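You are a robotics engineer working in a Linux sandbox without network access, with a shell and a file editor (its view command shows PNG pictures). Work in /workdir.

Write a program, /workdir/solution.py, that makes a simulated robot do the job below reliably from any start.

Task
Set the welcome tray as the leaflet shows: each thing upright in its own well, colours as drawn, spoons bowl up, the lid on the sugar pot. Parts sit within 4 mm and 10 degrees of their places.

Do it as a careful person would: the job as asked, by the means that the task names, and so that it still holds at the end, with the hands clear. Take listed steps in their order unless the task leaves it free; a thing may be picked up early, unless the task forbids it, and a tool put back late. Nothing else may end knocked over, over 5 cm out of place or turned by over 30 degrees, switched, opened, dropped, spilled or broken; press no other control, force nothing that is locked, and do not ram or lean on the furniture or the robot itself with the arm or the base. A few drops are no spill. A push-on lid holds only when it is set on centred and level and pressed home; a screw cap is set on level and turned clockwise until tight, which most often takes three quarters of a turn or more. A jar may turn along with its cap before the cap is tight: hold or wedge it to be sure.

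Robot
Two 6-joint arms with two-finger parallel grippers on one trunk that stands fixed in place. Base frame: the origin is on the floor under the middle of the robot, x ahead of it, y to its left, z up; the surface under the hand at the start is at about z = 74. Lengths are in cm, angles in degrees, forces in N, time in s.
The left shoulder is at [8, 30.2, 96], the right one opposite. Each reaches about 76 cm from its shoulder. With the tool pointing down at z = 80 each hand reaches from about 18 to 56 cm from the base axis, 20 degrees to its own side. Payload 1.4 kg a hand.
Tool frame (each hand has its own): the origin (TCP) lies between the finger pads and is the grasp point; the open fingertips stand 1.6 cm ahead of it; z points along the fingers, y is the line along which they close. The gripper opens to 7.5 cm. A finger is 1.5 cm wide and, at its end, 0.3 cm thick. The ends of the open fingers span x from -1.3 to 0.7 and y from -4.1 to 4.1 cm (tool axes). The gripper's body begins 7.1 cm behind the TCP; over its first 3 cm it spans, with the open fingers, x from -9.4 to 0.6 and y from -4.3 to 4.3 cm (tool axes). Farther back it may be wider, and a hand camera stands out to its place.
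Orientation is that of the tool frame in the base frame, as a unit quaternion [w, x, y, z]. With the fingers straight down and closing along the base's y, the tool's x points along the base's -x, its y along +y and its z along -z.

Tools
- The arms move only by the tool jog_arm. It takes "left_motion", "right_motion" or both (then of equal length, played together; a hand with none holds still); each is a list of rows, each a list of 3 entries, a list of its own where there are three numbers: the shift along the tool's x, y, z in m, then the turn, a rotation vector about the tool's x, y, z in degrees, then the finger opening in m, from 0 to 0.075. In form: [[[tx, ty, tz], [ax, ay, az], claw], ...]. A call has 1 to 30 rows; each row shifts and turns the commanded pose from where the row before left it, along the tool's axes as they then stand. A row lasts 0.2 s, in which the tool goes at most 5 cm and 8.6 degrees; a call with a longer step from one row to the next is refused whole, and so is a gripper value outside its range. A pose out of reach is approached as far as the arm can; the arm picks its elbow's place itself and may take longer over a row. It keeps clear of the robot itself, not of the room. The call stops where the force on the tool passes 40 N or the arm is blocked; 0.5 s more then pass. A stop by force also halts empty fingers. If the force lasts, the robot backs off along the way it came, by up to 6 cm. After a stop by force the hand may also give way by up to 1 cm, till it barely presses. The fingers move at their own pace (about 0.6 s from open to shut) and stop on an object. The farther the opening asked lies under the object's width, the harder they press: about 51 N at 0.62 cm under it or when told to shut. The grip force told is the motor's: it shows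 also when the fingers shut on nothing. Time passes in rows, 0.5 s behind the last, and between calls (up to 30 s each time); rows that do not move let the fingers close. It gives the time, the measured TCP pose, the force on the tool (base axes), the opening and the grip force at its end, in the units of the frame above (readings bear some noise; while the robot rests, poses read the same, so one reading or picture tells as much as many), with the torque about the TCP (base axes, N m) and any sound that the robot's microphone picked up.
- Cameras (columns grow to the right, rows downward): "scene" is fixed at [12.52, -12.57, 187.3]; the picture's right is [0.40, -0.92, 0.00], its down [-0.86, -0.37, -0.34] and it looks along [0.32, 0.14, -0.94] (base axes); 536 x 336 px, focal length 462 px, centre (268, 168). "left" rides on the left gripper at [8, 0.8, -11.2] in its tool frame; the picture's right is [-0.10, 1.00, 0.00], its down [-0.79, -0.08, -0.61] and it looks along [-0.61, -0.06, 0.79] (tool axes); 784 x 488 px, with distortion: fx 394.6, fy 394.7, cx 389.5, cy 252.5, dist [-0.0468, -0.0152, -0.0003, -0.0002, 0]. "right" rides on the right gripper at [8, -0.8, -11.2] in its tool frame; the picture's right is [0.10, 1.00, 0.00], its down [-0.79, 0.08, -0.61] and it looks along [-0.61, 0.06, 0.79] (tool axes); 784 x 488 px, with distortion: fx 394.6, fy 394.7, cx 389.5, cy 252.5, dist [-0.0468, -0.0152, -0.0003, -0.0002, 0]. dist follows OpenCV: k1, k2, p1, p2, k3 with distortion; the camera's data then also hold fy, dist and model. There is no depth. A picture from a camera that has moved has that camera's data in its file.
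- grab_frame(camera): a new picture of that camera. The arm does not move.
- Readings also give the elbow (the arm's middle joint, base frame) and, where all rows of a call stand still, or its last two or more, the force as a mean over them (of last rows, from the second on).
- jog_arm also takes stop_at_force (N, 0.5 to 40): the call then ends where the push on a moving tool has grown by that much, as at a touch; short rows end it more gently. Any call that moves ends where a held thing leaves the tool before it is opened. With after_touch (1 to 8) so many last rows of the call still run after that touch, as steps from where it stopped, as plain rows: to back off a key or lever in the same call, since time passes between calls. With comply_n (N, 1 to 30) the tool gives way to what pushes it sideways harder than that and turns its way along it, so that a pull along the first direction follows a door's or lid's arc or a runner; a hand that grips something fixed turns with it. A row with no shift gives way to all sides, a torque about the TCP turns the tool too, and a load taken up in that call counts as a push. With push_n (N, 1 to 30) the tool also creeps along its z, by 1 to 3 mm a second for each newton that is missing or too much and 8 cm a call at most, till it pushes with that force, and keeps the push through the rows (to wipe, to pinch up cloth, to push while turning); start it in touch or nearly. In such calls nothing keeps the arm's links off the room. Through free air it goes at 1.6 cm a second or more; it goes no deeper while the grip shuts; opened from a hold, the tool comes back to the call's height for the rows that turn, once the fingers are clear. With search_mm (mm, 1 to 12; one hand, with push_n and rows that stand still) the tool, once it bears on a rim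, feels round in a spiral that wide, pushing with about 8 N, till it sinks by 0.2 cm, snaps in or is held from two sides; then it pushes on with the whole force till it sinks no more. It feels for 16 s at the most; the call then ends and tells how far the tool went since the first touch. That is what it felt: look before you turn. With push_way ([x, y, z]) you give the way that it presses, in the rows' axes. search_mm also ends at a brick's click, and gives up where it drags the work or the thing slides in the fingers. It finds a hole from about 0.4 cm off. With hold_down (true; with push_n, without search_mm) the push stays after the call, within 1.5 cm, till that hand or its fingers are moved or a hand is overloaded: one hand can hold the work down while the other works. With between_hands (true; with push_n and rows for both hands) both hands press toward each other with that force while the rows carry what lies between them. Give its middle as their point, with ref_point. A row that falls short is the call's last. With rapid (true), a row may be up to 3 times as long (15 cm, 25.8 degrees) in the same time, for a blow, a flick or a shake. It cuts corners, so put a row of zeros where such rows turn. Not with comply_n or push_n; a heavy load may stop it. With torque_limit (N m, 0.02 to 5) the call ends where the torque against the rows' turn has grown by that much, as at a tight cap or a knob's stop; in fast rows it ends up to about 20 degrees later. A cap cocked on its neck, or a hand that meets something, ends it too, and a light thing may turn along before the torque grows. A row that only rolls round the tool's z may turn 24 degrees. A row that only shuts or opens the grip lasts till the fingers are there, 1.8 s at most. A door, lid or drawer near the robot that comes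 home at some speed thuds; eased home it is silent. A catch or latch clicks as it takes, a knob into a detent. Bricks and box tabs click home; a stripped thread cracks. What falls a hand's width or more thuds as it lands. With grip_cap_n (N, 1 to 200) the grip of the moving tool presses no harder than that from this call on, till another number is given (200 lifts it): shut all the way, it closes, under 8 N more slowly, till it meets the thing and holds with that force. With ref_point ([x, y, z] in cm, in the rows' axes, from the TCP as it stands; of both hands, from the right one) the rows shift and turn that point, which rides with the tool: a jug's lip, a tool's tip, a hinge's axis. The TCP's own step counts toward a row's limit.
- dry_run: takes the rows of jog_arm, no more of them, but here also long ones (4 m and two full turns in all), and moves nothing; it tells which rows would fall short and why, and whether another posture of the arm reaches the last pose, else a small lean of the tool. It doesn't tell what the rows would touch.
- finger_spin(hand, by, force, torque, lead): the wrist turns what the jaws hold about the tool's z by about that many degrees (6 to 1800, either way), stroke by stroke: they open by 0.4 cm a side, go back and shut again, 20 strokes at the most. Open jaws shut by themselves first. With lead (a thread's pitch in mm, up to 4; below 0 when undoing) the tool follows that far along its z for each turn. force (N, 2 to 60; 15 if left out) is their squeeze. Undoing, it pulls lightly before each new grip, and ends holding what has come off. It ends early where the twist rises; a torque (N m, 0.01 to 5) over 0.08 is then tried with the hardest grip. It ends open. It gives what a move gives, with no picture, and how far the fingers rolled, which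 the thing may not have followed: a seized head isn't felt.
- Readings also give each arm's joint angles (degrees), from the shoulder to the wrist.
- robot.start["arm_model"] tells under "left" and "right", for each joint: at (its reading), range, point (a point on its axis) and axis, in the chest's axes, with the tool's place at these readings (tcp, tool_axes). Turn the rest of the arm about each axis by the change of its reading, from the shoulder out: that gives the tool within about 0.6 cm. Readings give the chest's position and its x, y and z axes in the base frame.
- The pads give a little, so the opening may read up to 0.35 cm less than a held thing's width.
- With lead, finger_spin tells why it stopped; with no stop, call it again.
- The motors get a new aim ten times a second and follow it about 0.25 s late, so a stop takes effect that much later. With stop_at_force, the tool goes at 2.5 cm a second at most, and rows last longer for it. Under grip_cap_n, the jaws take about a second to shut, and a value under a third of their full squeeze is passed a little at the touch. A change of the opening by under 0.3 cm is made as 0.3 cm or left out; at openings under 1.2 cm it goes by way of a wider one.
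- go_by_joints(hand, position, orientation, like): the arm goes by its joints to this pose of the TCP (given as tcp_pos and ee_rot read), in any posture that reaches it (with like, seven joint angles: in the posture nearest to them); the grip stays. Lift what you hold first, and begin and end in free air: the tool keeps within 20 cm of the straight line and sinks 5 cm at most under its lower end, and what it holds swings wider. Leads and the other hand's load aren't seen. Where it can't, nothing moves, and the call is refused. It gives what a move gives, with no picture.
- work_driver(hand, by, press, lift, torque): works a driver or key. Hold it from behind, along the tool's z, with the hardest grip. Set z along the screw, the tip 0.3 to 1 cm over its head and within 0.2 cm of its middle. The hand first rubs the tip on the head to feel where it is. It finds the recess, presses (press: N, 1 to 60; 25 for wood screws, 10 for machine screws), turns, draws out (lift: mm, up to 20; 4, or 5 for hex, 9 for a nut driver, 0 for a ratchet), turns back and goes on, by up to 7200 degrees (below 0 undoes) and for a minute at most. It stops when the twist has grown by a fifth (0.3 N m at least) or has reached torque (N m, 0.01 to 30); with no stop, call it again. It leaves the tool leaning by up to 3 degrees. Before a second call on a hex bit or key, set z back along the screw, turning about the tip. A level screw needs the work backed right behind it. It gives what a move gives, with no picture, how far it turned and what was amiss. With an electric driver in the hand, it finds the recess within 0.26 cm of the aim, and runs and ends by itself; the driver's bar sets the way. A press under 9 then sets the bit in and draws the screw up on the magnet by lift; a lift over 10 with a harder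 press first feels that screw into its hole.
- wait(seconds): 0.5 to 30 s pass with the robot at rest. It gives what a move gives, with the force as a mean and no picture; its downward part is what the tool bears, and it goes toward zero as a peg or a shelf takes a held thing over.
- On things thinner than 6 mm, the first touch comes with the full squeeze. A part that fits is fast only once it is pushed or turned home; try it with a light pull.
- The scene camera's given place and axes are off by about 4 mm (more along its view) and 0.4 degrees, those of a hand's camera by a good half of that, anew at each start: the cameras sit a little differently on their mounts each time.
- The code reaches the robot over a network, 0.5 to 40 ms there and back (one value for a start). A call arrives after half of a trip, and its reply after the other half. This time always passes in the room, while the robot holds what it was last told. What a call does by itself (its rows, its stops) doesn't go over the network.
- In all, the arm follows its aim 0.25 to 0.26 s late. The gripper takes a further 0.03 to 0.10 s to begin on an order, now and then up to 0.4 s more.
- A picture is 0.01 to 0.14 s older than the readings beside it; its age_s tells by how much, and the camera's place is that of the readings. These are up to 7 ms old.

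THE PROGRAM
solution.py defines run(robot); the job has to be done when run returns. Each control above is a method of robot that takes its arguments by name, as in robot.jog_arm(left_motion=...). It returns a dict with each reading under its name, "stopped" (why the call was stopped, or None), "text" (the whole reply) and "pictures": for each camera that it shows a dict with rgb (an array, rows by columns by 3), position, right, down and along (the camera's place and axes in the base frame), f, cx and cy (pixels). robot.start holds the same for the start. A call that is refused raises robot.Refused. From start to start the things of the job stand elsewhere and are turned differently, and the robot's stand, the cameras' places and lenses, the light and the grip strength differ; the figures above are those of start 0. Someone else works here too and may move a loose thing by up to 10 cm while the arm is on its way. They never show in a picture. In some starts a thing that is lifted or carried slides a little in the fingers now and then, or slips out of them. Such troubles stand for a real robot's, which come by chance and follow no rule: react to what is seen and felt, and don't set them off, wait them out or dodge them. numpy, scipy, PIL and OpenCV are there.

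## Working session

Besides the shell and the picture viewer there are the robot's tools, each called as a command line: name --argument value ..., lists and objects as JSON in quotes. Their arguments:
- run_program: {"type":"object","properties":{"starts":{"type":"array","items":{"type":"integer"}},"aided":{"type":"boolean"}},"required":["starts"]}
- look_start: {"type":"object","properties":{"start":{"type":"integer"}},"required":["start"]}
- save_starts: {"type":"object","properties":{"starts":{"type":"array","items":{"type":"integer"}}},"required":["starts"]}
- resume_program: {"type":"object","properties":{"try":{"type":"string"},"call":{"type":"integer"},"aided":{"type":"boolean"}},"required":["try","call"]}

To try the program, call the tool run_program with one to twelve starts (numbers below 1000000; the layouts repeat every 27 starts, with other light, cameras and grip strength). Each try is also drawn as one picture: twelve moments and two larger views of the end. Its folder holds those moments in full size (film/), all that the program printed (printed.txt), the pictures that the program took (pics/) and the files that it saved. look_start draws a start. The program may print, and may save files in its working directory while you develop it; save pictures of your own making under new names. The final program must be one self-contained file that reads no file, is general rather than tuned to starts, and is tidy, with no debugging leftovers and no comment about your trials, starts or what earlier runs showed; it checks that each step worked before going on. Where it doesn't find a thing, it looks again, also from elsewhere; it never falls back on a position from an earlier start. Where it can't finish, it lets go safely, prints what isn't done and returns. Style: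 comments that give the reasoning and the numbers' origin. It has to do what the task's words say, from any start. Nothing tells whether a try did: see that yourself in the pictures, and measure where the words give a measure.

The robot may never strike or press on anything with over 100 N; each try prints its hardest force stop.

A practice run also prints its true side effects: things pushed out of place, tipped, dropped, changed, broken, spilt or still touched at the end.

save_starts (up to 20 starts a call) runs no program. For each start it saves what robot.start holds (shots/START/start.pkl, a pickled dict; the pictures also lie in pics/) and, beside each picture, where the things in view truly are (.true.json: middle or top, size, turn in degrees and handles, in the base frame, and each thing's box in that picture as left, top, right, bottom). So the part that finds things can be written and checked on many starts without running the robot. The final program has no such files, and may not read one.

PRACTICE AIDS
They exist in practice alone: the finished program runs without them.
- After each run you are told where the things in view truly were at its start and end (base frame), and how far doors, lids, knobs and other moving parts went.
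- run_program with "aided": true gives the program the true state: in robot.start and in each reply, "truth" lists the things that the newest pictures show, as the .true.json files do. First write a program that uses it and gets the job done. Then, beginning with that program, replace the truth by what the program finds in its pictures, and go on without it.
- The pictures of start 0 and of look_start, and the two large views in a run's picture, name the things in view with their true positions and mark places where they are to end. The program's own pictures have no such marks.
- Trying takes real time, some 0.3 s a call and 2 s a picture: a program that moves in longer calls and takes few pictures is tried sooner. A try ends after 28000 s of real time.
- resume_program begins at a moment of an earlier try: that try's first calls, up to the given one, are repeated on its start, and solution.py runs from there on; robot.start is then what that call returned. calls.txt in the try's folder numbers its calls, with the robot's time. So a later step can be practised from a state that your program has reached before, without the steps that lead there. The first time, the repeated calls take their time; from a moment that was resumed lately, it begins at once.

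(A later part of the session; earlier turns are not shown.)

```bash
cd /workdir; cat src/50_arm.py
```

```text
# ------------------------------------------------------------------------------------- an arm

class Calibration:
    """Kalman filter for how an arm's true pose differs from what its motors read."""

    # Standard deviations beforehand, sized to the errors of some millimetres and 2 to 6 degrees.
    OFFSET, SAG, PLAY, FOOT, MOUNT, DRIFT = (slice(*s) for s in ((0, 6), (6, 12), (12, 18), (18, 24), (24, 30), (30, 36)))
    SIGMA = np.r_[1.2, 0.8, 0.8, 2.0, 2.0, 2.5,         # zero of each joint
                  0.01, 0.1, 0.1, 0.25, 0.25, 0.1,      # sag, in degrees per N m of the arm's weight
                  [0.07] * 6,                           # backlash
                  0.8, 0.8, 0.4, 0.5, 0.6, 0.6,         # the arm's foot against the tray
                  [0.25] * 3, [0.25] * 3,               # the camera on the hand
                  [0.04] * 3, [0.07] * 3]               # the rest, which changes with the posture

    def __init__(self, foot):
        self.nominal_foot = foot
        self.state = np.zeros(len(self.SIGMA))
        self.doubt = np.diag(self.SIGMA ** 2)
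        self.sightings = 0

    @property
    def foot(self):
        return nudge(self.nominal_foot, self.state[self.FOOT])

    @property
    def mount_error(self):
        return nudge(np.eye(4), self.state[self.MOUNT])

    @staticmethod
    def axes(frames):
        return np.stack([f[..., :3, k] for f, k in zip(frames, (2, 1, 1, 1, 2, 0))], -2)

    def weight_torques(self, frames):
        """Of the links' rough masses (kg) on each joint, in N m."""
        joints = np.stack([f[..., :3, 3] for f in frames[:6]], -2)
        hand = frames[5][..., :3, 3] + 6 * frames[5][..., :3, 0]
        loads = (((joints[..., 1, :] + joints[..., 2, :]) / 2, 1.5, 2), ((joints[..., 2, :] + joints[..., 3, :]) / 2, 1.0, 3),
                 (joints[..., 4, :], 0.5, 4), (hand, 1.0, 6))
        moment = sum(np.cross(at[..., None, :] - joints, -0.0981 * mass * Z) * (np.arange(6) < borne_by)[:, None]
                     for at, mass, borne_by in loads)
        return (moment * self.axes(frames)).sum(-1)

    def joint_error(self, q, play=0.0):
        s = self.state
        return s[self.OFFSET] + s[self.SAG] * self.weight_torques(forward(q)) + s[self.PLAY] * play

    def predict(self, q, play, mount):
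        """The camera's pose at the joint readings q, and its derivative by the state."""
        frames = [self.foot @ f for f in forward(q + self.joint_error(q, play))]
        tool = frames[6]
        camera = nudge(tool @ self.mount_error @ mount, self.state[self.DRIFT])
        eye = camera[:3, 3]
        joints = np.array([np.r_[np.cross(axis, eye - f[:3, 3]) * np.radians(1), axis]
                           for f, axis in zip(frames, self.axes(frames))]).T
        return camera, np.hstack([joints, joints * self.weight_torques(frames), joints * play, lever(eye - self.foot[:3, 3]),
                                  lever(eye - tool[:3, 3]) @ np.kron(np.eye(2), tool[:3, :3]), np.eye(6)])

    def moved(self, by):
        """What was learnt about the drift fades over some 30 degrees of joint travel."""
        keep = np.ones(len(self.state))
        keep[self.DRIFT] = np.exp(-np.linalg.norm(by) / 30)
        self.state *= keep
        self.doubt = self.doubt * np.outer(keep, keep) + np.diag(self.SIGMA ** 2 * (1 - keep ** 2))

    def learn(self, slope, step, information):
        """Takes in a fit that moved the camera by `step` from the prediction."""
        # No picture is trusted beyond 0.2 mm and 0.04 degrees; the first ones less, as the
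        # derivatives are still taken some degrees away from the truth.
        floor = spread(0.02, 0.04) * (100 if self.sightings < 2 else 1)
        before = slope @ self.doubt @ slope.T
        pull = (information + inv(before)) @ step
        gain = self.doubt @ slope.T @ inv(np.eye(6) + information @ (before + floor))
        self.state = self.state + gain @ pull
        self.doubt = self.doubt - gain @ information @ slope @ self.doubt
        self.doubt = (self.doubt + self.doubt.T) / 2
        self.sightings += 1


SQUEEZE = 20.0          # N; light cartons bear it.  The spoon and the card get twice that, lest they swivel.
PINCH = 4.0             # N; a card askew in such a grip bears on its slot with less than 1 N
# Friction leaves each joint about so many degrees short of its aim.
LAG = np.array([0.12, 0.38, 0.22, 0.27, 0.27, 0.17])


class Arm:
    """One arm.  `joints`, `tool` and all targets are true values; only `read` and `aim` are the motors'."""

    def __init__(self, robot, name, base):
        self.robot, self.name = robot, name
        self.foot_in_base = shift(6, 30 * SIDE[name], 96)
        self.calibration = Calibration(base @ self.foot_in_base)
        self.play = np.zeros(6)
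        self.reply = robot.start
        self.read = self.aim = self.to_joints(self.reading())
        self.dragged = self.aim             # where friction alone would have left the joints
        self.width = self.opening = min(robot.start[name + "_width"], FULLY_OPEN)
        picture = robot.start["pictures"][name]
        self.lens = Lens(picture)
        self.given_mount = inv(self.reading()) @ camera_pose(picture)
        self.mount = self.given_mount       # the camera's true pose on the fingers' frame
        self.mat_rgb = None
        self.load = None                    # the thing in the hand
        self.hold = None                    # its pose in the tool's frame
        self.gripped = 0.0                  # the opening at which it is held; 0 once it has slipped out
        self.squeeze = 0.0
        self.parked = False
        self.other = None                   # the other arm

    def reading(self):
        w, x, y, z = self.reply[self.name + "_ee_rot"]
        m = shift(*self.reply[self.name + "_tcp_pos"])
        m[:3, :3] = Rotation.from_quat([x, y, z, w]).as_matrix()
        return m

    def to_joints(self, tool_in_base):
        return inverse(inv(self.foot_in_base) @ tool_in_base)

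    def note(self, read):
        """Takes a new joint reading.  Backlash changes sides within 0.3 degrees of travel."""
        if np.isfinite(read).all():
            self.play = np.clip(self.play + (read - self.read) / 0.3, -1, 1)
            self.calibration.moved(read - self.read)
            self.read = read

    @property
    def flange(self):
        """From the end of the kinematic chain to the fingers' frame."""
        return self.calibration.mount_error @ self.given_mount @ inv(self.mount)

    @property
    def tool(self):
        return self.calibration.predict(self.read, self.play, self.given_mount)[0] @ inv(self.mount)

    @property
    def joints(self):
        return self.read + self.calibration.joint_error(self.read, self.play)

    def pose_at(self, q):
        return self.calibration.foot @ forward(q)[6] @ self.flange

    def solve(self, tools):
        return inverse(inv(self.calibration.foot) @ tools @ inv(self.flange))

    @property
    def stops(self):
        """The joints' lowest and highest angles; the true ones and the readings both have to keep within the ranges."""
        offset = self.calibration.state[Calibration.OFFSET]
        return JOINT_LOW + np.maximum(offset, 0), JOINT_HIGH + np.minimum(offset, 0)

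    def slack(self, q):
        """Degrees to the nearest joint stop; -inf beyond reach."""
        low, high = self.stops
        return np.nan_to_num(np.minimum(q - low, high - q).min(-1), nan=-np.inf)

    def within_reach(self, column):
        """Joint angles for column coordinates; the wrist is drawn in and tilted where it has to be."""
        low, high = self.stops
        column, reach = np.array(column), np.hypot(*to_column(low + 1)[1:3])
        column[..., 1] = np.minimum(column[..., 1], np.sqrt(np.maximum(reach ** 2 - column[..., 2] ** 2, 0)))
        q = from_column(column)
        q[..., 3] = np.clip(q[..., 3], low[3] + 1, high[3] - 1)
        return q

    def raised(self, q, by):
        return self.within_reach(to_column(q) + (0, 0, by, 0, 0, 0))

    def for_motors(self, q):
        return q - self.calibration.joint_error(q, self.play)

    def rows(self, aims):
        tools = forward(np.vstack([self.aim, aims]))[6]
        steps = inv(tools[:-1]) @ tools[1:]
        spins = Rotation.from_matrix(steps[:, :3, :3]).as_rotvec(degrees=True)
        return {self.name + "_motion": [[(s[:3, 3] / 100).tolist(), r.tolist(), self.opening / 100]
                                        for s, r in zip(steps, spins)]}

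    def send(self, aims, **options):
        """Plays motor aims, one a row; raises Trouble if the arm was stopped or has lost its load."""
        self.parked, aims = False, np.array(aims)
        for _ in range(12):
            self.reply = self.robot.jog_arm(**self.rows(aims[:30]), **options)
            self.width, stopped = self.reply[self.name + "_width"], self.reply["stopped"] or ""
            self.dragged = functools.reduce(lambda q, aim: np.clip(q, aim - LAG, aim + LAG), aims[:30], self.read)
            self.note(self.to_joints(self.reading()))
            self.aim = self.read if stopped else aims[:30][-1]
            # The robot also says so when a thing only shifts, as the card does in a light grip.
            gone = "left the tool" in stopped
            least = max(self.gripped - 0.6, 0.3) if gone and self.squeeze > PINCH else min(self.gripped - 0.5, 0.3)
            if self.gripped and self.width < least:
                self.gripped = 0.0
                raise Trouble(f"the {self.load.name} slipped out of the fingers")
            if gone:
                aims = self.paced(aims[np.linalg.norm(aims - self.read, axis=1).argmin():], 1.0)
            elif stopped:
                raise Trouble(f"the {self.name} arm {stopped}")
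            elif not len(aims := aims[30:]):
                return
        raise Trouble(f"the {self.name} arm keeps stopping")

    def trim(self):
        """After a move through free air, half of the miss is put down to sag and drift, which last."""
        miss = np.clip(between(*forward([self.dragged, self.read])[6]), -0.5, 0.5)
        aim = inverse(nudge(forward(self.aim)[6], miss / 2))
        self.aim = aim if np.isfinite(aim).all() else self.aim

    def paced(self, aims, pace):
        """Rows along a dense path of motor aims, of `pace` cm or 7.5 degrees at most.

        They start gently and end more gently still, so that the soft arm comes to rest without swinging.
        """
        aims = np.vstack([self.aim, aims])
        tools = forward(aims)[6]
        steps = inv(tools[:-1]) @ tools[1:]
        spin = np.degrees(Rotation.from_matrix(steps[:, :3, :3]).magnitude())
        time = np.r_[0, np.cumsum(np.maximum(np.linalg.norm(steps[:, :3, 3], axis=1) / pace, spin / 7.5) + 1e-6)]
        for count in itertools.count(2):
            k = np.arange(count)
            ticks = np.cumsum(np.minimum(np.minimum((k + 1) / 2.5, ((count - k) / 3.5) ** 1.5), 1))
            if ticks[-1] >= time[-1]:
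                ticks = np.r_[ticks / ticks[-1], 1] * time[-1]
                return np.stack([np.interp(ticks, time, column) for column in aims.T], 1)

    def follow(self, path, pace=4.0):
        """Travels along a dense path of joint angles."""
        self.send(self.paced(self.for_motors(path), pace))
        # Sag explains a centimetre; beyond that the controller has held the arm back.
        if np.linalg.norm(forward(self.aim)[6][:3, 3] - forward(self.read)[6][:3, 3]) > 2:
            self.aim = self.read
            raise Trouble(f"the {self.name} arm fell short")
        self.trim()

    def rise(self, by):
        self.follow(np.linspace(self.joints, self.raised(self.joints, by), 8), 2.0)

    def travel_to(self, poses):
        """By how much the motors have to turn for the tool to go from where it is to these poses."""
        path = self.solve(np.array([self.tool, *poses]))
        if self.slack(path[1:]).min() < -4 or not np.isfinite(path).all():
            raise Trouble(f"the {self.name} arm does not reach there")
        return self.for_motors(path[1:]) - self.for_motors(path[0])

    def glide(self, target, pace=1.2, touching=False):
        """Moves the tool straight to a pose near by, leading each joint by its lag.

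        Against something in the way it presses with about 0.5 N for each millimetre left to go.
        """
        here, times = self.tool, np.linspace(0, 1, 7)[1:]
        path = self.read + self.travel_to([nudge(here, t * between(here, target)) for t in times])
        lead = LAG * np.clip((path[-1] - self.read) / 0.05, -1, 1)
        push = self.aim - np.clip(self.aim, self.read - LAG, self.read + LAG)
        self.send(self.paced(path + lead + np.outer(1 - times, push), pace))
        if not touching:
            self.trim()

    def stir(self, radius):
        """Circles about the present aim, so that a thing pressed on a rim finds the opening."""
        angles = np.radians(np.arange(0, 481, 40))
        radii = radius * np.minimum(np.minimum(angles, angles[::-1]) / 1.2, 1)
        self.send(self.aim + self.travel_to(shift(radii * np.cos(angles), radii * np.sin(angles)) @ self.tool))

    def relax(self):
        """Takes off whatever push the arm exerts; friction keeps it where it is."""
        self.send(self.paced([self.read], 1.0))

    def open(self, opening, rows=2):
        self.opening, self.gripped = float(min(opening, FULLY_OPEN)), 0.0
        self.send([self.aim] * rows)

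    def shut(self, force):
        self.opening, self.squeeze = 0.0, force
        self.send([self.aim] * 4, grip_cap_n=force)

    def allows(self, path):
        """Whether the controller, which keeps the arm off the robot itself, would follow this path."""
        aims = self.paced(self.for_motors(path), 2.5)
        aims = aims[np.unique(np.linspace(0, len(aims) - 1, 30).round().astype(int))]
        try:
            return "fall short" not in self.robot.dry_run(**self.rows(aims))["text"]
        except self.robot.Refused:
            return False

    def balls(self):
        """Balls that cover the hand and what it holds."""
        balls = hand_balls(max(self.width, self.opening))
        if self.load:
            points = apply(self.hold, self.load.kind.bumpers)
            balls = np.vstack([balls, np.c_[points, np.zeros(len(points))]])
        return balls

    def bulk(self, q):
        """Balls (x, y, z, radius) in the tray's frame that cover the arm in a posture, bar its fingers."""
        joints = [(self.calibration.foot @ frame)[:3, 3] for frame in forward(q)[1:5]]
        links = np.vstack([np.linspace(a, b, 7) for a, b in zip(joints, joints[1:])])
        hand = SHUT_HAND[SHUT_HAND[:, 3] > 0]
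        return np.r_[np.c_[links, np.full(len(links), 5.0)], np.c_[apply(self.pose_at(q), hand[:, :3]), hand[:, 3] + 0.6]]

    def fingers(self):
        """The fingers as blockers."""
        tool = self.tool
        return [(Solid(corners), tool, 0.08) for corners in finger_pieces(self.width)]

    def look(self, blockers):
        """Takes a picture, finds the camera's true pose from it and improves the calibration."""
        picture = self.robot.grab_frame(camera=self.name)["pictures"][self.name]
        self.note(self.to_joints(camera_pose(picture) @ inv(self.given_mount)))
        cal, other = self.calibration, self.other
        guess, slope = cal.predict(self.read, self.play, self.given_mount)
        view = View(picture, guess)
        view.read, view.play = self.read, self.play
        view.with_fingers = self.lens.free_mask(self.mount) & view.beside(
            (ball[:3] + ball[3] * SIGHTS[::5], 0) for ball in other.bulk(other.joints))
        view.free = view.with_fingers & self.lens.free_mask(self.mount, self.width) & view.beside(
            (apply(other.tool, corners), 0.2) for corners in finger_pieces(other.width))
        blockers = blockers + [(solid, arm.tool @ arm.hold, 0.4) for arm in (self, other) if arm.load for solid in arm.load.kind.solids]
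        unsure = np.sqrt(np.trace((slope @ cal.doubt @ slope.T)[3:, 3:]))
        # Should the picture not fit, the arm may have been bent by a touch, or the mat been pushed.
        for tries, wider, pushed, least in ((60 if unsure > 2 else 8 if unsure > 0.6 else 1, 1, 0, 20), (12, 6, 0, 45), (40, 2, 1.2, 90)):
            doubt = cal.doubt.copy()
            doubt[cal.FOOT, cal.FOOT] += spread((pushed, pushed, 0), (0, 0, pushed))
            information, count, share = align(view, guess, wider * slope @ doubt @ slope.T, blockers, tries)
            # While the arm is uncalibrated, only a wide view of the wells rules out a false fit.
            if share > 0.5 and count > (120 if unsure > 2 else least):
                cal.doubt = doubt
                cal.learn(slope, between(guess, view.pose), information)
                break
        view.pose = cal.predict(self.read, self.play, self.given_mount)[0]
        self.mat_rgb = view.classify(self.mat_rgb)
        return view

    def realign(self, view, blockers):
        """Sets the pose of an earlier view anew, with all that has been learnt since."""
        cal = copy.deepcopy(self.calibration)
        cal.moved(np.inf)
        guess, slope = cal.predict(view.read, view.play, self.given_mount)
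        if align(view, guess, slope @ cal.doubt @ slope.T, blockers)[2] < 0.5:
            view.pose = guess
        self.mat_rgb = view.classify(self.mat_rgb)

    def find_fingers(self, views):
        """Fits the camera's place on the hand to the open fingers, which alone stay sharp in the views' mean."""
        mean = copy.copy(views[0])
        mean.rgb = np.mean([view.rgb for view in views], 0, dtype=np.float32)
        mean.free, mean.pose = self.lens.free_mask(), self.given_mount.copy()
        parts = []
        for side in (1, -1):
            corners = (FINGER_OUTLINE + self.width / 2 * Y) * (1, side, 1)
            for a, b, count in zip(corners, corners[1:], (14, 8, 3, 2, 10, 16)):
                parts += [(a + (b - a) * (k + 0.5) / count, side * unit(b - a)) for k in range(count)]
        points, along = np.array(parts).transpose(1, 0, 2)
        outward = unit(np.cross(along, points - mean.eye))
        outward *= np.sign(outward[25, 2])          # point 25 is on a fingertip's end
        for span in narrowing(14) + [2.5] * 2:
            found, across, weight = mean.edges(points, along, outward, span, lambda c, *_: -c.sum(-1) / 1.7)
            miss, slope = mean.linearise(points, mean.eye, found, across)
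            slope, w, firm = slope[:, :3], robust(miss, weight, span), np.eye(3) / 0.25 ** 2
            pull = slope.T * w @ miss + firm @ (self.given_mount[:3, 3] - mean.eye)
            mean.pose[:3, 3] += np.linalg.solve(slope.T * w @ slope + firm, pull)
        self.mount = mean.pose


def route(arm, start, end, room, balls, margin=1.5):
    """A dense path of joint angles between two postures that keeps clear of the room, or None.

    The lowest path is preferred, since a thing that slips out of the fingers then falls least.
    """
    a, b = to_column(start), to_column(end)
    ends = arm.pose_at(np.array([start, end]))
    clear = np.minimum(room.clearance(ends, balls), margin) - 0.1
    for rise, pull_in in ((0, 0), (2, 0), (4, 0), (6, 0), (8, 0), (11, 0), (8, 6), (12, 6), (15, 10), (18, 14)):
        top = max(a[2], b[2]) + rise
        first, last = a.copy(), b.copy()
        first[2] = last[2] = top
        t = np.linspace(0, 1, 36)[:, None]
        across = first + (last - first) * t - pull_in * np.sin(np.pi * t) * (0, 1, 0, 0, 0, 0)
        up, down = (np.linspace(*pair, 2 + int(abs(pair[0][2] - pair[1][2]))) for pair in ((a, first), (last, b)))
        path = arm.within_reach(np.vstack([up, across, down]))
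        path[0], path[-1] = start, end
        if arm.slack(path[2:-2]).min() < min(0, *arm.slack(path[[0, -1]])) or not np.isfinite(path).all():
            continue
        # Near its ends a path may be as tight as they are.
        poses = arm.pose_at(path)
        aside = np.linalg.norm(poses[:, None, :2, 3] - ends[:, :2, 3], axis=-1) + abs(path[:, None, 5] - path[[0, -1], 5]) / 10
        if (room.clearance(poses, balls) >= np.minimum((clear + 0.5 * np.maximum(aside - 0.3, 0)).min(1), margin)).all():
            return path
    return None
```

```bash
cd /workdir; cat src/40_things.py
```

```text
# ------------------------------------------------------------------------ finding and measuring

FIXED = [(solid, np.eye(4), -0.1) for solid in FURNITURE]


def lowered(kind, poses):
    """The poses moved up or down until the thing just touches the ground."""
    points = apply(poses, kind.bumpers)
    return shift(z=(ground_height(points) - points[..., 2]).max(-1)) @ poses


def support(kind, poses, views, count):
    """The evidence for each pose, summed over its silhouettes, and their area; both in square cm."""
    points = apply(poses, kind.points[:count]).astype(np.float32)
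    areas = kind.areas[:count] * (SKIN / count)
    exposed = points[..., 2] > ground_height(points, TOPS) - 0.1
    total = area = 0
    for view in views:
        sight = view.eye - apply(poses[0], kind.middle)
        own = unit(sight) @ poses[:, :3, :3]
        weight = np.maximum(own @ areas.T, 0) * kind.bare[(own @ SIGHTS.T).argmax(1), :count] * exposed
        weight *= min(30 / np.linalg.norm(sight), 1)
        codes = lookup(view.codes, view.project(points))
        total = total + (EVIDENCE[kind.colours[:count], codes] * weight).sum(1)
        area = area + ((codes != BLANK) * weight).sum(1)
    return total, area


def best_views(views, centre, size, most):
    """The views that show most of a ball, from near by and from different sides."""
    ball = centre + size * grid(*[(-0.6, 0, 0.6)] * 3)
    sights = np.array([view.eye - centre for view in views])
    merit = np.array([np.mean(lookup(view.codes, view.project(ball)) != BLANK) for view in views])
    merit = merit * (merit > 0.3) / np.maximum(np.linalg.norm(sights, axis=1), 20) ** 2
    chosen = []
    while len(chosen) < most and merit.max() > 0:
        k = merit.argmax()
        chosen.append(views[k])
        merit *= np.clip(angle_between(sights, sights[k]) / 30 + 0.2, 0, 1)
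        merit[k] = 0
    return chosen


def search_pose(kind, spot, views, rng):
    """The pose near a spot that the colours support best: a random search for each way of lying."""
    def placed(xy, spin):
        return lowered(kind, shift(xy[:, 0], xy[:, 1]) @ spin @ shift(*-kind.middle))

    results = []
    for rest in kind.rests[not kind.stands:]:
        turns = kind.symmetry > 0 or abs(rest[2, 2]) < 0.9
        count = 500 if turns else 80
        xy = spot[:2] + rng.normal(0, 0.4 * kind.size, (count, 2))
        spin = turn(Z, rng.uniform(0, 360, count)) @ rest
        order = np.argsort(-support(kind, placed(xy, spin), views, 80)[0])[:12]
        xy, spin = xy[order], spin[order]
        for scale in (1, 0.6, 0.35, 0.2):
            parent = np.arange(120) % len(xy)
            moves = scale * (np.arange(120) >= len(xy))
            xy = xy[parent] + rng.normal(0, 0.6, (120, 2)) * moves[:, None]
            flips = 180 * (rng.random(120) < 0.25 * (moves > 0))
            spin = turn(Z, turns * (rng.normal(0, 25, 120) * moves + flips)) @ spin[parent]
            poses = placed(xy, spin)
            scores = support(kind, poses, views, int(110 / scale))[0]
            order = np.argsort(-scores)[:int(2 + 6 * scale)]
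            xy, spin = xy[order], spin[order]
        results.append(poses[order[0]])
        # Astride an edge of the mat, the tray or a well a thing leans, by up to some 25 degrees.
        around = np.c_[xy[0] + 0.8 * kind.size * grid((-1, 1), (-1, 1)), np.zeros(4)]
        if inside(xy[0], TRAY) or np.ptp(ground_height(around)) > 0:
            for scale in (1, 0.7, 0.45, 0.3, 0.2):
                parent = np.arange(200) % len(xy)
                moves = scale * (np.arange(200) >= len(xy))[:, None]
                xy = xy[parent] + rng.normal(0, 0.5, (200, 2)) * moves
                wobble = np.tile(np.eye(4), (200, 1, 1))
                wobble[:, :3, :3] = Rotation.from_rotvec(rng.normal(0, 14, (200, 3)) * moves, degrees=True).as_matrix()
                spin = wobble @ spin[parent]
                poses = placed(xy, spin)
                order = np.argsort(-support(kind, poses, views, int(110 / scale))[0])[:5]
                xy, spin = xy[order], spin[order]
            results.append(poses[order[0]])
    return np.array(results)


def outline(kind, pose, view, blockers):
    """Visible points on the silhouettes of a thing's solids: place, direction along, outward, colour."""
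    parts = []
    for solid in kind.outlined:
        corners = apply(pose, solid.corners)
        local = (corners - view.eye) @ view.pose[:3, :3]
        flat = (local[:, :2] / np.maximum(local[:, 2:], 0.1)).astype(np.float32)
        ring = corners[cv2.convexHull(flat * 400, returnPoints=False)[:, 0]]
        sides = np.roll(ring, -1, 0) - ring
        lengths = np.linalg.norm(np.cross(sides, unit(ring - view.eye)), axis=1) + 1e-9
        ends = np.cumsum(lengths)
        pitch = local[:, 2].mean() / 110          # some 3.5 pixels
        marks = np.arange(pitch / 2, ends[-1], pitch)
        k = np.searchsorted(ends, marks)
        points = ring[k] + sides[k] * (1 - (ends[k] - marks) / lengths[k])[:, None]
        outward = unit(np.cross(sides[k], points - view.eye))
        outward *= np.sign(((points - corners.mean(0)) * outward).sum(1))[:, None]
        seen = view.sees(points, [(s, pose, 0.02) for s in kind.solids if s is not solid] + blockers)
        parts.append([a[seen] for a in (points, unit(sides[k]), outward, np.full(len(k), COLOURS.index(solid.colour)))])
    return [np.concatenate(column) for column in zip(*parts)]


def outline_edges(kind, pose, view, blockers, span):
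    """Seeks a thing's outline in a view: the misses in pixels, their derivative and their weights."""
    points, along, outward, colours = outline(kind, pose, view, blockers)
    if len(points) < 8:
        return np.zeros(0), np.zeros((0, 6)), np.zeros(0)

    def strength(change, spots, across):
        """An edge counts for more where the thing's colour lies inside it and not outside."""
        inner, outer = (view.evidence(colours[:, None], spots + k * across[:, None]) for k in (-2, 2.5))
        return np.linalg.norm(change, axis=-1) * np.clip(0.5 + 0.3 * inner - 0.25 * outer, 0.15, 1)

    found, across, weight = view.edges(points, along, outward, span, strength)
    return *view.linearise(points, apply(pose, kind.middle), found, across), weight


def fit_outline(kind, guess, doubt, views, blockers, reach=0.5):
    """Fits a pose to the edges within `reach` cm of its outline in the views.

    `doubt` is the covariance of the guess, about the thing's middle.  Gives the pose, its
    covariance and the share of the visible outline that lies on an edge.
    """
    centred = start = guess @ shift(*kind.middle)
    firm = inv(doubt)
    blockers = [b for b in blockers if b[2] < 0 or np.linalg.norm(b[1][:2, 3] - guess[:2, 3]) < 22]
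    scale = [view.lens.focal[0] / np.linalg.norm(view.eye - start[:3, 3]) for view in views]
    for width in narrowing(np.clip(reach * max(scale), 3, 22)) + [2.5]:
        information, pull, hits = firm.copy(), firm @ between(centred, start), []
        for view, pixels_per_cm in zip(views, scale):
            span = max(width * pixels_per_cm / max(scale), 2.5)
            miss, slope, weight = outline_edges(kind, centred @ shift(*-kind.middle), view, blockers, span)
            w = robust(miss, weight, span)
            # Blur and rounded edges may shift a whole outline in or out, by half a pixel or so.
            swell = slope.T @ w / (w.sum() + 1 / 0.5 ** 2)
            information += slope.T * w @ slope - np.outer(swell, slope.T @ w)
            pull -= slope.T * w @ miss - swell * (w @ miss)
            hits.append((abs(miss) < 1.3) * np.minimum(weight * 5, 1))
        centred = nudge(centred, np.linalg.solve(information, pull))
    # A near view has many more points than a far one, but should not outvote it.
    votes = [min(len(h), 50) for h in hits]
    share = sum(vote * h.mean() for vote, h in zip(votes, hits) if vote) / max(sum(votes), 30)
    return centred @ shift(*-kind.middle), inv(information), share


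def levelled(kind, pose):
    """The pose set flat on the ground in the nearest way of lying, and by what angle it was turned."""
    options = []
    for rest in kind.rests:
        up = rest[2, :3]                  # the thing's own direction that points up when it lies so
        here = pose[2, :3]
        for k in range(kind.symmetry or 1):
            spin = 360 * k / kind.symmetry if kind.symmetry else np.degrees(np.arctan2(here[1], here[0]) - np.arctan2(up[1], up[0]))
            options.append(pose[:3, :3] @ turn(Z, spin)[:3, :3] @ up)
    up = max(options, key=lambda u: u[2])
    angle = angle_between(up, Z)
    centred = nudge(pose @ shift(*kind.middle), np.r_[0, 0, 0, unit(np.cross(up, Z)) * angle])
    return lowered(kind, centred @ shift(*-kind.middle)), angle


RESTING = spread((1, 1, 0.03), (0.2, 0.2, 15))


def astride(kind, pose):
    """Whether the thing stands so near a step in the ground that it may lean."""
    points = apply(pose, kind.bumpers)
    return np.ptp([ground_height(points + d) for d in grid((-0.4, 0.4), (-0.4, 0.4), [0])]) > 0


def measure(kind, guess, views, blockers, reach=0.5):
    """The pose of a thing at rest, and the share of its outline that fits."""
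    pose, _, share = fit_outline(kind, guess, spread(0.6, 10), views, blockers, reach)
    flat, angle = levelled(kind, pose)
    leans = astride(kind, pose)
    if angle < (8 if leans else 25):
        flat, _, flat_share = fit_outline(kind, flat, RESTING, views, blockers, 0.3)
        if angle < 3 or flat_share > share - (0.04 if leans else 0.15):
            return flat, flat_share
    return pose, share


def best_heading(kind, pose, views, known):
    """A cup's pose turned to where its handle shows beside it; the glossy wall itself tells little.

    Before or behind the cup the handle gives no evidence, so a `known` heading has a start of 1 square cm.
    """
    angles = np.arange(-180, 180, 4)
    poses = pose @ turn(Z, angles)
    scores = support(HANDLE, poses, [view.without([(kind.solids[0], pose, 0.15)]) for view in views], 400)[0]
    return poses[(sum(np.roll(scores, k) for k in (-1, 0, 0, 1)) / 4 + known * np.exp(-(angles / 20) ** 2)).argmax()]


def seats_near(name, point, reach):
    return [seat for seat, (pose, _) in SEATS.items() if sort_of(seat) == name and np.linalg.norm(pose[:2, 3] - point[:2]) < reach]


def examine(name, guess, views, blockers, reach=0.5, known=False):
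    """The thing as the views show it near a guess, with how well its outline and its colours fit."""
    kind = KINDS[name]
    thing = Thing(name, guess)
    if name == "cup":
        thing.pose = best_heading(kind, measure(kind, guess, views, blockers, reach)[0], views, known)
    thing.pose, thing.share = measure(kind, thing.pose, views, blockers, reach)
    for seat in seats_near(name, guess[:3, 3], 1.8) if guess[2, 2] > 0.9 else ():
        heading = np.degrees(np.arctan2(*(inv(SEATS[seat][0]) @ thing.pose)[1::-1, 0]))
        if kind.symmetry and name != "cup":
            heading = 180 * round(heading / 180) * kind.stands
        # The play of a well is 1 mm; a flat thing leans in its slot.
        carry = lever(kind.middle)
        doubt = carry @ spread(0.12, (1.2, 1.2, 3) if kind.stands else 3) @ carry.T
        pose, _, share = fit_outline(kind, SEATS[seat][0] @ turn(Z, heading), doubt, views, blockers, 0.4)
        if share > thing.share - 0.12 or not (kind.stands or thing.share > 0.6):
            thing.pose, thing.share, thing.seat = pose, share, seat
    (thing.evidence,), (thing.shown,) = support(kind, thing.pose[None], views, SKIN)
    return thing


def identify(name, spot, views, blockers, rng):
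    """The likeliest pose of a named thing near a spot, as a Thing with its merit; None if it isn't there."""
    kind = KINDS[name]
    poses = search_pose(kind, spot, views, rng)
    total, area = support(kind, poses, views, SKIN)
    guesses = list(poses[(total > 0.8 * total.max()) & (total > 0.15 * (area + 5))])
    best = None
    for guess in guesses + [SEATS[seat][0] for seat in seats_near(name, spot, 4)]:
        thing = examine(name, guess, views, blockers)
        # Things stand far more often than they lie, and lie far more often than they stand on their heads.
        thing.merit = thing.evidence / len(views) * (0.5 + thing.share) * np.interp(thing.pose[2, 2], (-1, 0, 0.8), (0.75, 0.92, 1))
        if inside(thing.centre, TABLE) and thing.colour > 0.1 and thing.share > 0.25 and (not best or thing.merit > best.merit):
            best = thing
    return best


class Thing:
    def __init__(self, name, pose, seat=None):
        self.name, self.kind, self.pose = name, KINDS[name], pose
        self.seat = seat                  # the well or slot in which it stands
        self.doubted = False              # whether it has had to be looked at from elsewhere
        self.share = 0.0                  # of its outline that lies on edges
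        self.evidence = self.shown = 0.0  # for its colours, and the area that they were seen on

    @property
    def colour(self):
        return self.evidence / (self.shown + 4)

    @property
    def centre(self):
        return apply(self.pose, self.kind.middle)

    def blockers(self, grow=0.1):
        return [(solid, self.pose, grow) for solid in self.kind.solids]

    def prisms(self):
        """For each solid the circle or the rectangle round its plan, whichever is smaller."""
        for solid in self.kind.solids:
            corners = apply(self.pose, solid.corners)
            plan, top = corners[:, :2].astype(np.float32), corners[:, 2].max()
            middle, radius = cv2.minEnclosingCircle(plan)
            centre, (a, b), heading = cv2.minAreaRect(plan)
            yield (*middle, 0, 0, 0, radius, top) if np.pi * radius ** 2 < a * b else (*centre, heading, a / 2, b / 2, 0, top)


def find_things(missing, views, known, rng):
    """Looks in the views for the named things, apart from the known ones; gives those it finds."""
    missing, found = list(missing), []
    xs, ys = (np.arange(low, high, 0.6) for low, high in TABLE)
    voxels = grid(xs, ys, (0.7, 1.9, 3.1, 4.3))
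    voxels[:, 2] += ground_height(voxels, TOPS)
    pixels = [view.project(voxels).astype(np.float32) for view in views]
    for _ in range(3):
        others = [b for thing in known + found for b in thing.blockers(0.15)]
        rest = [view.without(others) for view in views]
        codes = np.array([lookup(view.codes, p) for view, p in zip(rest, pixels)])
        sightings = (codes != BLANK).sum(0)
        spots = []
        for name in set(missing):
            colours = np.unique(KINDS[name].colours[:8])
            # A point inside a thing shows one of its colours in every picture.
            heat = (EVIDENCE[colours].max(0)[codes].sum(0) / (sightings + 1)).reshape(len(xs), len(ys), -1)
            heat = cv2.GaussianBlur(np.maximum(heat, 0).sum(-1).astype(np.float32), None, 1.3)
            peaks = np.argwhere((heat == cv2.dilate(heat, np.ones((7, 7)))) & (heat > 0.12))
            peaks = sorted(peaks, key=lambda p: -heat[tuple(p)])[:missing.count(name) + 3]
            spots += [(name, np.array([xs[i], ys[j], MAT_Z + 2])) for i, j in peaks]
        offers = []
        for name, spot in spots:
            shown = best_views(rest, spot, 3, 6)
            offers.append(identify(name, spot, shown, others + FIXED, rng) if len(shown) >= 2 else None)
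        # Of the offers for one place the one that explains most wins; of the places, the clearest.
        winners = []
        for thing in sorted(filter(None, offers), key=lambda t: -t.merit):
            if not any(overlap(thing, other) for other in known + found + winners):
                winners.append(thing)
        before = len(found)
        for thing in sorted(winners, key=lambda t: -t.colour * t.share):
            if thing.name in missing:
                found.append(thing)
                missing.remove(thing.name)
        if not missing or len(found) == before:
            break
    for k, thing in enumerate(found):
        others = [b for other in known + found if other is not thing for b in other.blockers()]
        shown = best_views([view.without(others) for view in views], thing.centre, thing.kind.size, 6)
        if shown:
            found[k] = examine(thing.name, thing.pose, shown, others + FIXED)
    return found


def overlap(a, b):
    """Whether two things reach into each other by more than the pictures' errors explain."""
    if np.linalg.norm(a.centre - b.centre) > a.kind.size + b.kind.size:
        return False
    for first, second in ((a, b), (b, a)):
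        points = apply(inv(second.pose) @ first.pose, np.vstack([first.kind.bumpers, first.kind.middle]))
        if (second.kind.hull.depth(points) > 0.5).any():
            return True
    return False
```

```bash
cd /workdir; cat src/55_plan.py
```

```text
# ------------------------------------------------------------------------------------ planning

# The tool's angle from a thing's axis; when it is positive, the camera's side is the lower one.
# Only -35 and 55 to 62 clear the table both while a thing lies and once it stands.
LEANS = (-150, -120, -90, -60, -35, -28, -15, 0, 12, 24, 36, 46, 55, 62, 75, 90, 120, 150)
GRIP = [("tool", float, (4, 4)), ("width", float), ("span", float), ("cost", float)]
PAD = np.array([-0.2, 0, 0.6])   # the middle of the part of the pads that grips
TAKE, RELEASE = 1.0, 0.6         # by how much the fingers have to open beyond a thing's width, at least
CARD_PINCH = 9.9                 # the fingertips pinch the top 1.2 cm of the card, about this height
SLANT = 0.6                      # the sine of the steepest line along which the fingers may close


def grips(headings, width, heights, leans=LEANS, asides=(0,), depths=(PAD[2],), span=None, cost=0.0):
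    """Tool poses in a thing's frame; of each list of places the first is the best.

    The pads hold the thing `width` apart, at the tool's z `depths`; on the way they pass its `span`.
    """
    return np.array([(shift(z=height) @ turn(Z, heading) @ shift(aside) @ turn(Y, 180 - lean) @ shift(-PAD[0], 0, -depth),
                      width, span or width, cost + 0.6 * i + 0.5 * abs(aside) + k)
                     for heading, lean, aside, (i, height), (k, depth)
                     in itertools.product(headings, leans, asides, enumerate(heights), enumerate(depths))], GRIP)


def carton_grips(depth, width, heights):
    return np.r_[grips([0], width, heights, depths=(0.6, 1.1)),
                 grips([90], depth, heights, asides=(0, width / 4, -width / 4))]


GRIPS = {
    **{name: carton_grips(2.2, 4.6, (4.6, 5.4, 3.4)) for name in KINDS if "tea" in name},
    "shortbread": carton_grips(1.6, 3.0, (5.6, 6.5, 4.0)),
    "milk": np.r_[grips([0], 4.2, (4.9, 4.0)), grips([0], 2.85, [8.55], cost=3)],
    "card": grips([90, 270], 0.2, [CARD_PINCH + 0.4], span=1.0),
    **{name: grips([0], 4.0, (3.3, 3.8, 2.5)) for name in KINDS if "jam" in name},
    "pot": grips([0], 5.2, (3.0, 3.4)),
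    "lid": grips([0], 1.3, [2.3], depths=[1.05]),
    "spoon": grips([0, 180], 2.1, [9.0]),
    **{name: grips([0], 3.4, (2.7, 2.2, 1.7), depths=(0.6, 1.1), span=3.6) for name in KINDS if "capsule" in name},
    "cup": grips(np.arange(0, 360, 15), 5.7, (4.4, 3.4)),
}


def way_up(tools, up=Z):
    """The steepest direction in which the fingers can leave a thing."""
    closing = tools[..., :3, 1]
    return unit(up - closing * (closing @ up)[..., None])


@functools.lru_cache(maxsize=None)
def usable_grips(name, up):
    """Which grips the open hand can take from above, if `up` is that direction in the thing's frame."""
    kind, tools, up = KINDS[name], GRIPS[name]["tool"], unit(np.array(up))
    usable = (tools[:, :3, 2] @ up < -0.2) & (abs(tools[:, :3, 1] @ up) < SLANT)
    balls = hand_balls(GRIPS[name]["span"][usable] + TAKE)
    centres, way = apply(tools[usable], balls[..., :3]), way_up(tools[usable], up)
    depth = np.full(centres.shape[:2], -np.inf)
    for height in (0, 0.7, 1.5, 2.5, 4, 6, 8):
        points = centres + height * way[:, None]
        near = np.linalg.norm(points - kind.middle, axis=-1) < kind.size + balls[..., 3] + 0.3
        for solid in kind.solids:
            depth[near] = np.maximum(depth[near], solid.depth(points[near]))
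    usable[usable] = (depth + balls[..., 3]).max(1, initial=-1) < -0.15
    return usable


def equivalents(kind, poses):
    """The poses spun about the thing's own axis in all ways that look the same."""
    return (poses[..., None, :, :] @ turn(Z, np.linspace(0, 360, kind.symmetry or 24, endpoint=False))).reshape(-1, 4, 4)


def askew(seat, tilt, lean=0.0):
    """The pose that the card would have in line with fingers of that tilt, while it has that lean in its slot.

    The card is held by its faces, and with the tool upright the slots are often out of reach.
    So the tool tilts away from the robot, and the card stands askew between lightly shut fingers.
    """
    return SEATS[seat][0] @ turn(Y, -lean) @ shift(z=CARD_PINCH) @ turn(Y, lean - tilt) @ shift(z=-CARD_PINCH)


def on_free_spots(kind, attitudes, room):
    """The attitudes set down on the freest spots of the mat."""
    points = grid(*[np.arange(low + 2.5, high - 2.4, 1.0) for low, high in MAT], [85.0])
    walls = Obstacles([(*p[:6], 100) for p in room.prisms if p[6] > MAT_Z])
    merit = walls.distance(points) - 0.002 * abs(points[:, 1]) + 0.002 * points[:, 0]
    places = []
    for _ in range(20 if attitudes else 0):
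        spot = points[merit.argmax()]
        merit[np.linalg.norm(points - spot, axis=1) < 6] = -np.inf
        poses = lowered(kind, shift(*spot) @ np.array(attitudes) @ shift(*-kind.middle))
        plans = apply(poses, kind.bumpers) * (1, 1, 0) + (0, 0, 85)
        places += list(poses[(walls.distance(plans).min(1) > 0.9) & inside(plans, MAT, -0.5).all(1)])
    return places


def headings(pose):
    """A pose's attitude, turned about the vertical in steps of 30 degrees."""
    return list(turn(Z, np.arange(0, 360, 30)) @ shift(*-pose[:3, 3]) @ pose)


def resting_places(thing, room):
    """Where a thing may wait for another grip: upright if it can stand, and lying if it lies."""
    kind = thing.kind
    attitudes = headings(np.eye(4))[:12 // (kind.symmetry or 12) * kind.stands]
    if thing.pose[2, 2] < 0.7:
        attitudes += headings(levelled(kind, thing.pose)[0] if thing.pose[2, 2] > -0.7 else kind.rests[1])
    return on_free_spots(kind, attitudes, room)


def rate(arm, tools, openings, room, fussy, margin=1.0):
    """Joint angles and costs of tool poses; `fussy` weighs the lean, which spoils the camera's view.

    A pose needs 1.5 degrees to the joints' stops and 1.7 mm of room, times the `margin`.
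    """
    joints = arm.solve(tools)
    slack = arm.slack(joints)
    i = np.nonzero(slack > 1.5 * margin)[0]
    slack[i] = np.minimum(slack[i], arm.slack(arm.solve(shift(z=3) @ tools[i])) + 2)
    i = np.nonzero(slack > 1.5 * margin)[0]
    cost = np.full(len(tools), np.inf)
    for part in np.array_split(i, 1 + len(i) // 3000):
        gap = np.minimum(room.clearance(tools[part], hand_balls(openings[part])), 1.5)
        lean = np.degrees(np.arctan2(-tools[part, 2, 0], -tools[part, 2, 2]))
        awkward = fussy[part] * (np.maximum(abs(lean - 10) - 15, 0) / 12) ** 2 + 8 * tools[part, 2, 1] ** 2
        cost[part] = np.where(gap > 0.17 * margin, 1.2 / np.maximum(gap, 0.1) - 0.8 + 12 / (slack[part] + 1) + awkward, np.inf)
    return joints, cost


class Plan:
    """The cheapest chain of moves that brings a thing to one of its goals.

    A place is a set of equivalent poses: where the thing is, its goal, or a resting place.  The
    table lists which arm can hold it at which pose with which grip; a move joins two rows that
    share arm and grip.
    """
    START, GOAL = 0, 1
    MOVE = 10.0                   # the cost of one more move, against that of tight or awkward ones
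    ROW = [("arm", int), ("pose", int), ("grip", int), ("joints", float, 6), ("cost", float)]

    def __init__(self, thing, goals, seat, arms, room, tried):
        """The `goals` are poses, in that `seat` if any; rows like those already `tried` cost more."""
        self.thing, self.arms, self.room, self.tried, self.grips = thing, arms, room, tried, GRIPS[thing.name]
        self.seats = {self.START: thing.seat, self.GOAL: seat}
        places = [[(thing.pose, 0.0)], [(pose, 0.0) for pose in goals]] + [[(pose, 0.0)] for pose in resting_places(thing, room)]
        for k, name in self.seats.items():
            if name and thing.name == "card":
                places[k] = [(askew(name, tilt), tilt / 5) for tilt in range(9 * k, 37, 3)]
        entries = [(same, k, price) for k, place in enumerate(places) for pose, price in place
                   for same in equivalents(thing.kind, pose)]
        self.poses, self.place, self.price = (np.array(column) for column in zip(*entries))
        self.fussy = np.where(self.place == self.GOAL, 1.0, 0.6)
        self.table = self.rows(self.place <= self.GOAL)
        self.searched = False
        self.solve()

    def rows(self, which):
        usable = np.zeros((len(self.poses), len(self.grips)), bool)
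        for k in np.nonzero(which)[0]:
            usable[k] = usable_grips(self.thing.name, tuple((self.poses[k, 2, :3] * 25).round() + 0.0))
        pose, grip = np.nonzero(usable)
        tools = self.poses[pose] @ self.grips["tool"][grip]
        openings = self.grips["span"][grip] + np.where(self.place[pose] == self.GOAL, RELEASE, TAKE)
        tables = []
        for k, arm in enumerate(self.arms):
            joints, cost = rate(arm, tools, openings, self.room, self.fussy[pose])
            table = np.zeros(len(pose), self.ROW)
            table["arm"], table["pose"], table["grip"] = k, pose, grip
            table["joints"], table["cost"] = joints, cost + self.price[pose]
            tables.append(table[np.isfinite(cost)])
        table = np.concatenate(tables)
        for row in self.tried:
            table["cost"][self.like(table, row)] += 6
        return table

    @staticmethod
    def like(table, row):
        return (table["arm"] == row["arm"]) & (abs(table["joints"] - row["joints"]).max(1, initial=0) < 8)

    def solve(self):
        """Finds the cost to go from each place; resting places count only if there's no easy direct move."""
        t = self.table
        place = self.place[t["pose"]]
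        self.to_go = np.full(self.place.max() + 1, np.inf)
        self.to_go[self.GOAL] = 0
        for _ in range(5):
            self.arrive = np.where(place == self.START, np.inf, t["cost"] + self.to_go[place])
            finish = np.full((len(self.arms), len(self.grips)), np.inf)
            np.minimum.at(finish, (t["arm"], t["grip"]), self.arrive)
            self.leave = self.MOVE + t["cost"] + self.grips["cost"][t["grip"]] + finish[t["arm"], t["grip"]]
            np.minimum.at(self.to_go, place, self.leave)
        self.cost = self.to_go[self.START]
        if self.cost > 2 * self.MOVE + 2 and not self.searched:
            self.searched = True
            self.table = np.r_[t, self.rows(self.place > self.GOAL)]
            self.solve()

    def first_move(self):
        """The table's rows for taking the thing and for setting it down."""
        t = self.table
        take = t[np.where(self.place[t["pose"]] == self.START, self.leave, np.inf).argmin()]
        return take, t[np.where((t["arm"] == take["arm"]) & (t["grip"] == take["grip"]), self.arrive, np.inf).argmin()]

    def forbid(self, row):
        """Strikes out a row that proved impossible, and all with nearly the same posture."""
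        self.table = self.table[~self.like(self.table, row)]
        self.solve()

    def targets(self, arm, opening, room):
        """Where to set the thing down as it really lies in the hand: pose, joint angles and place, best first."""
        # Setting it down anywhere, or back where it was, or however it hangs, is better than letting it fall.
        anyhow = on_free_spots(self.thing.kind, headings(arm.tool @ arm.hold), room)
        poses, place = np.array([*self.poses, *anyhow]), np.r_[self.place, np.full(len(anyhow), -1)]
        price = np.r_[self.price + np.minimum(self.to_go, 100)[self.place] + 100 * (self.place == self.START), np.full(len(anyhow), 1000)]
        tools = poses @ inv(arm.hold)
        joints, cost = rate(arm, tools, np.full(len(tools), opening), room, np.r_[self.fussy, np.zeros(len(anyhow))], 0.1)
        cost += price
        cost[(tools[:, 2, 2] > -0.1) | (abs(tools[:, 2, 1]) > SLANT)] = np.inf
        return [(poses[k], joints[k], place[k]) for k in np.argsort(cost)[:np.isfinite(cost).sum()]]
```

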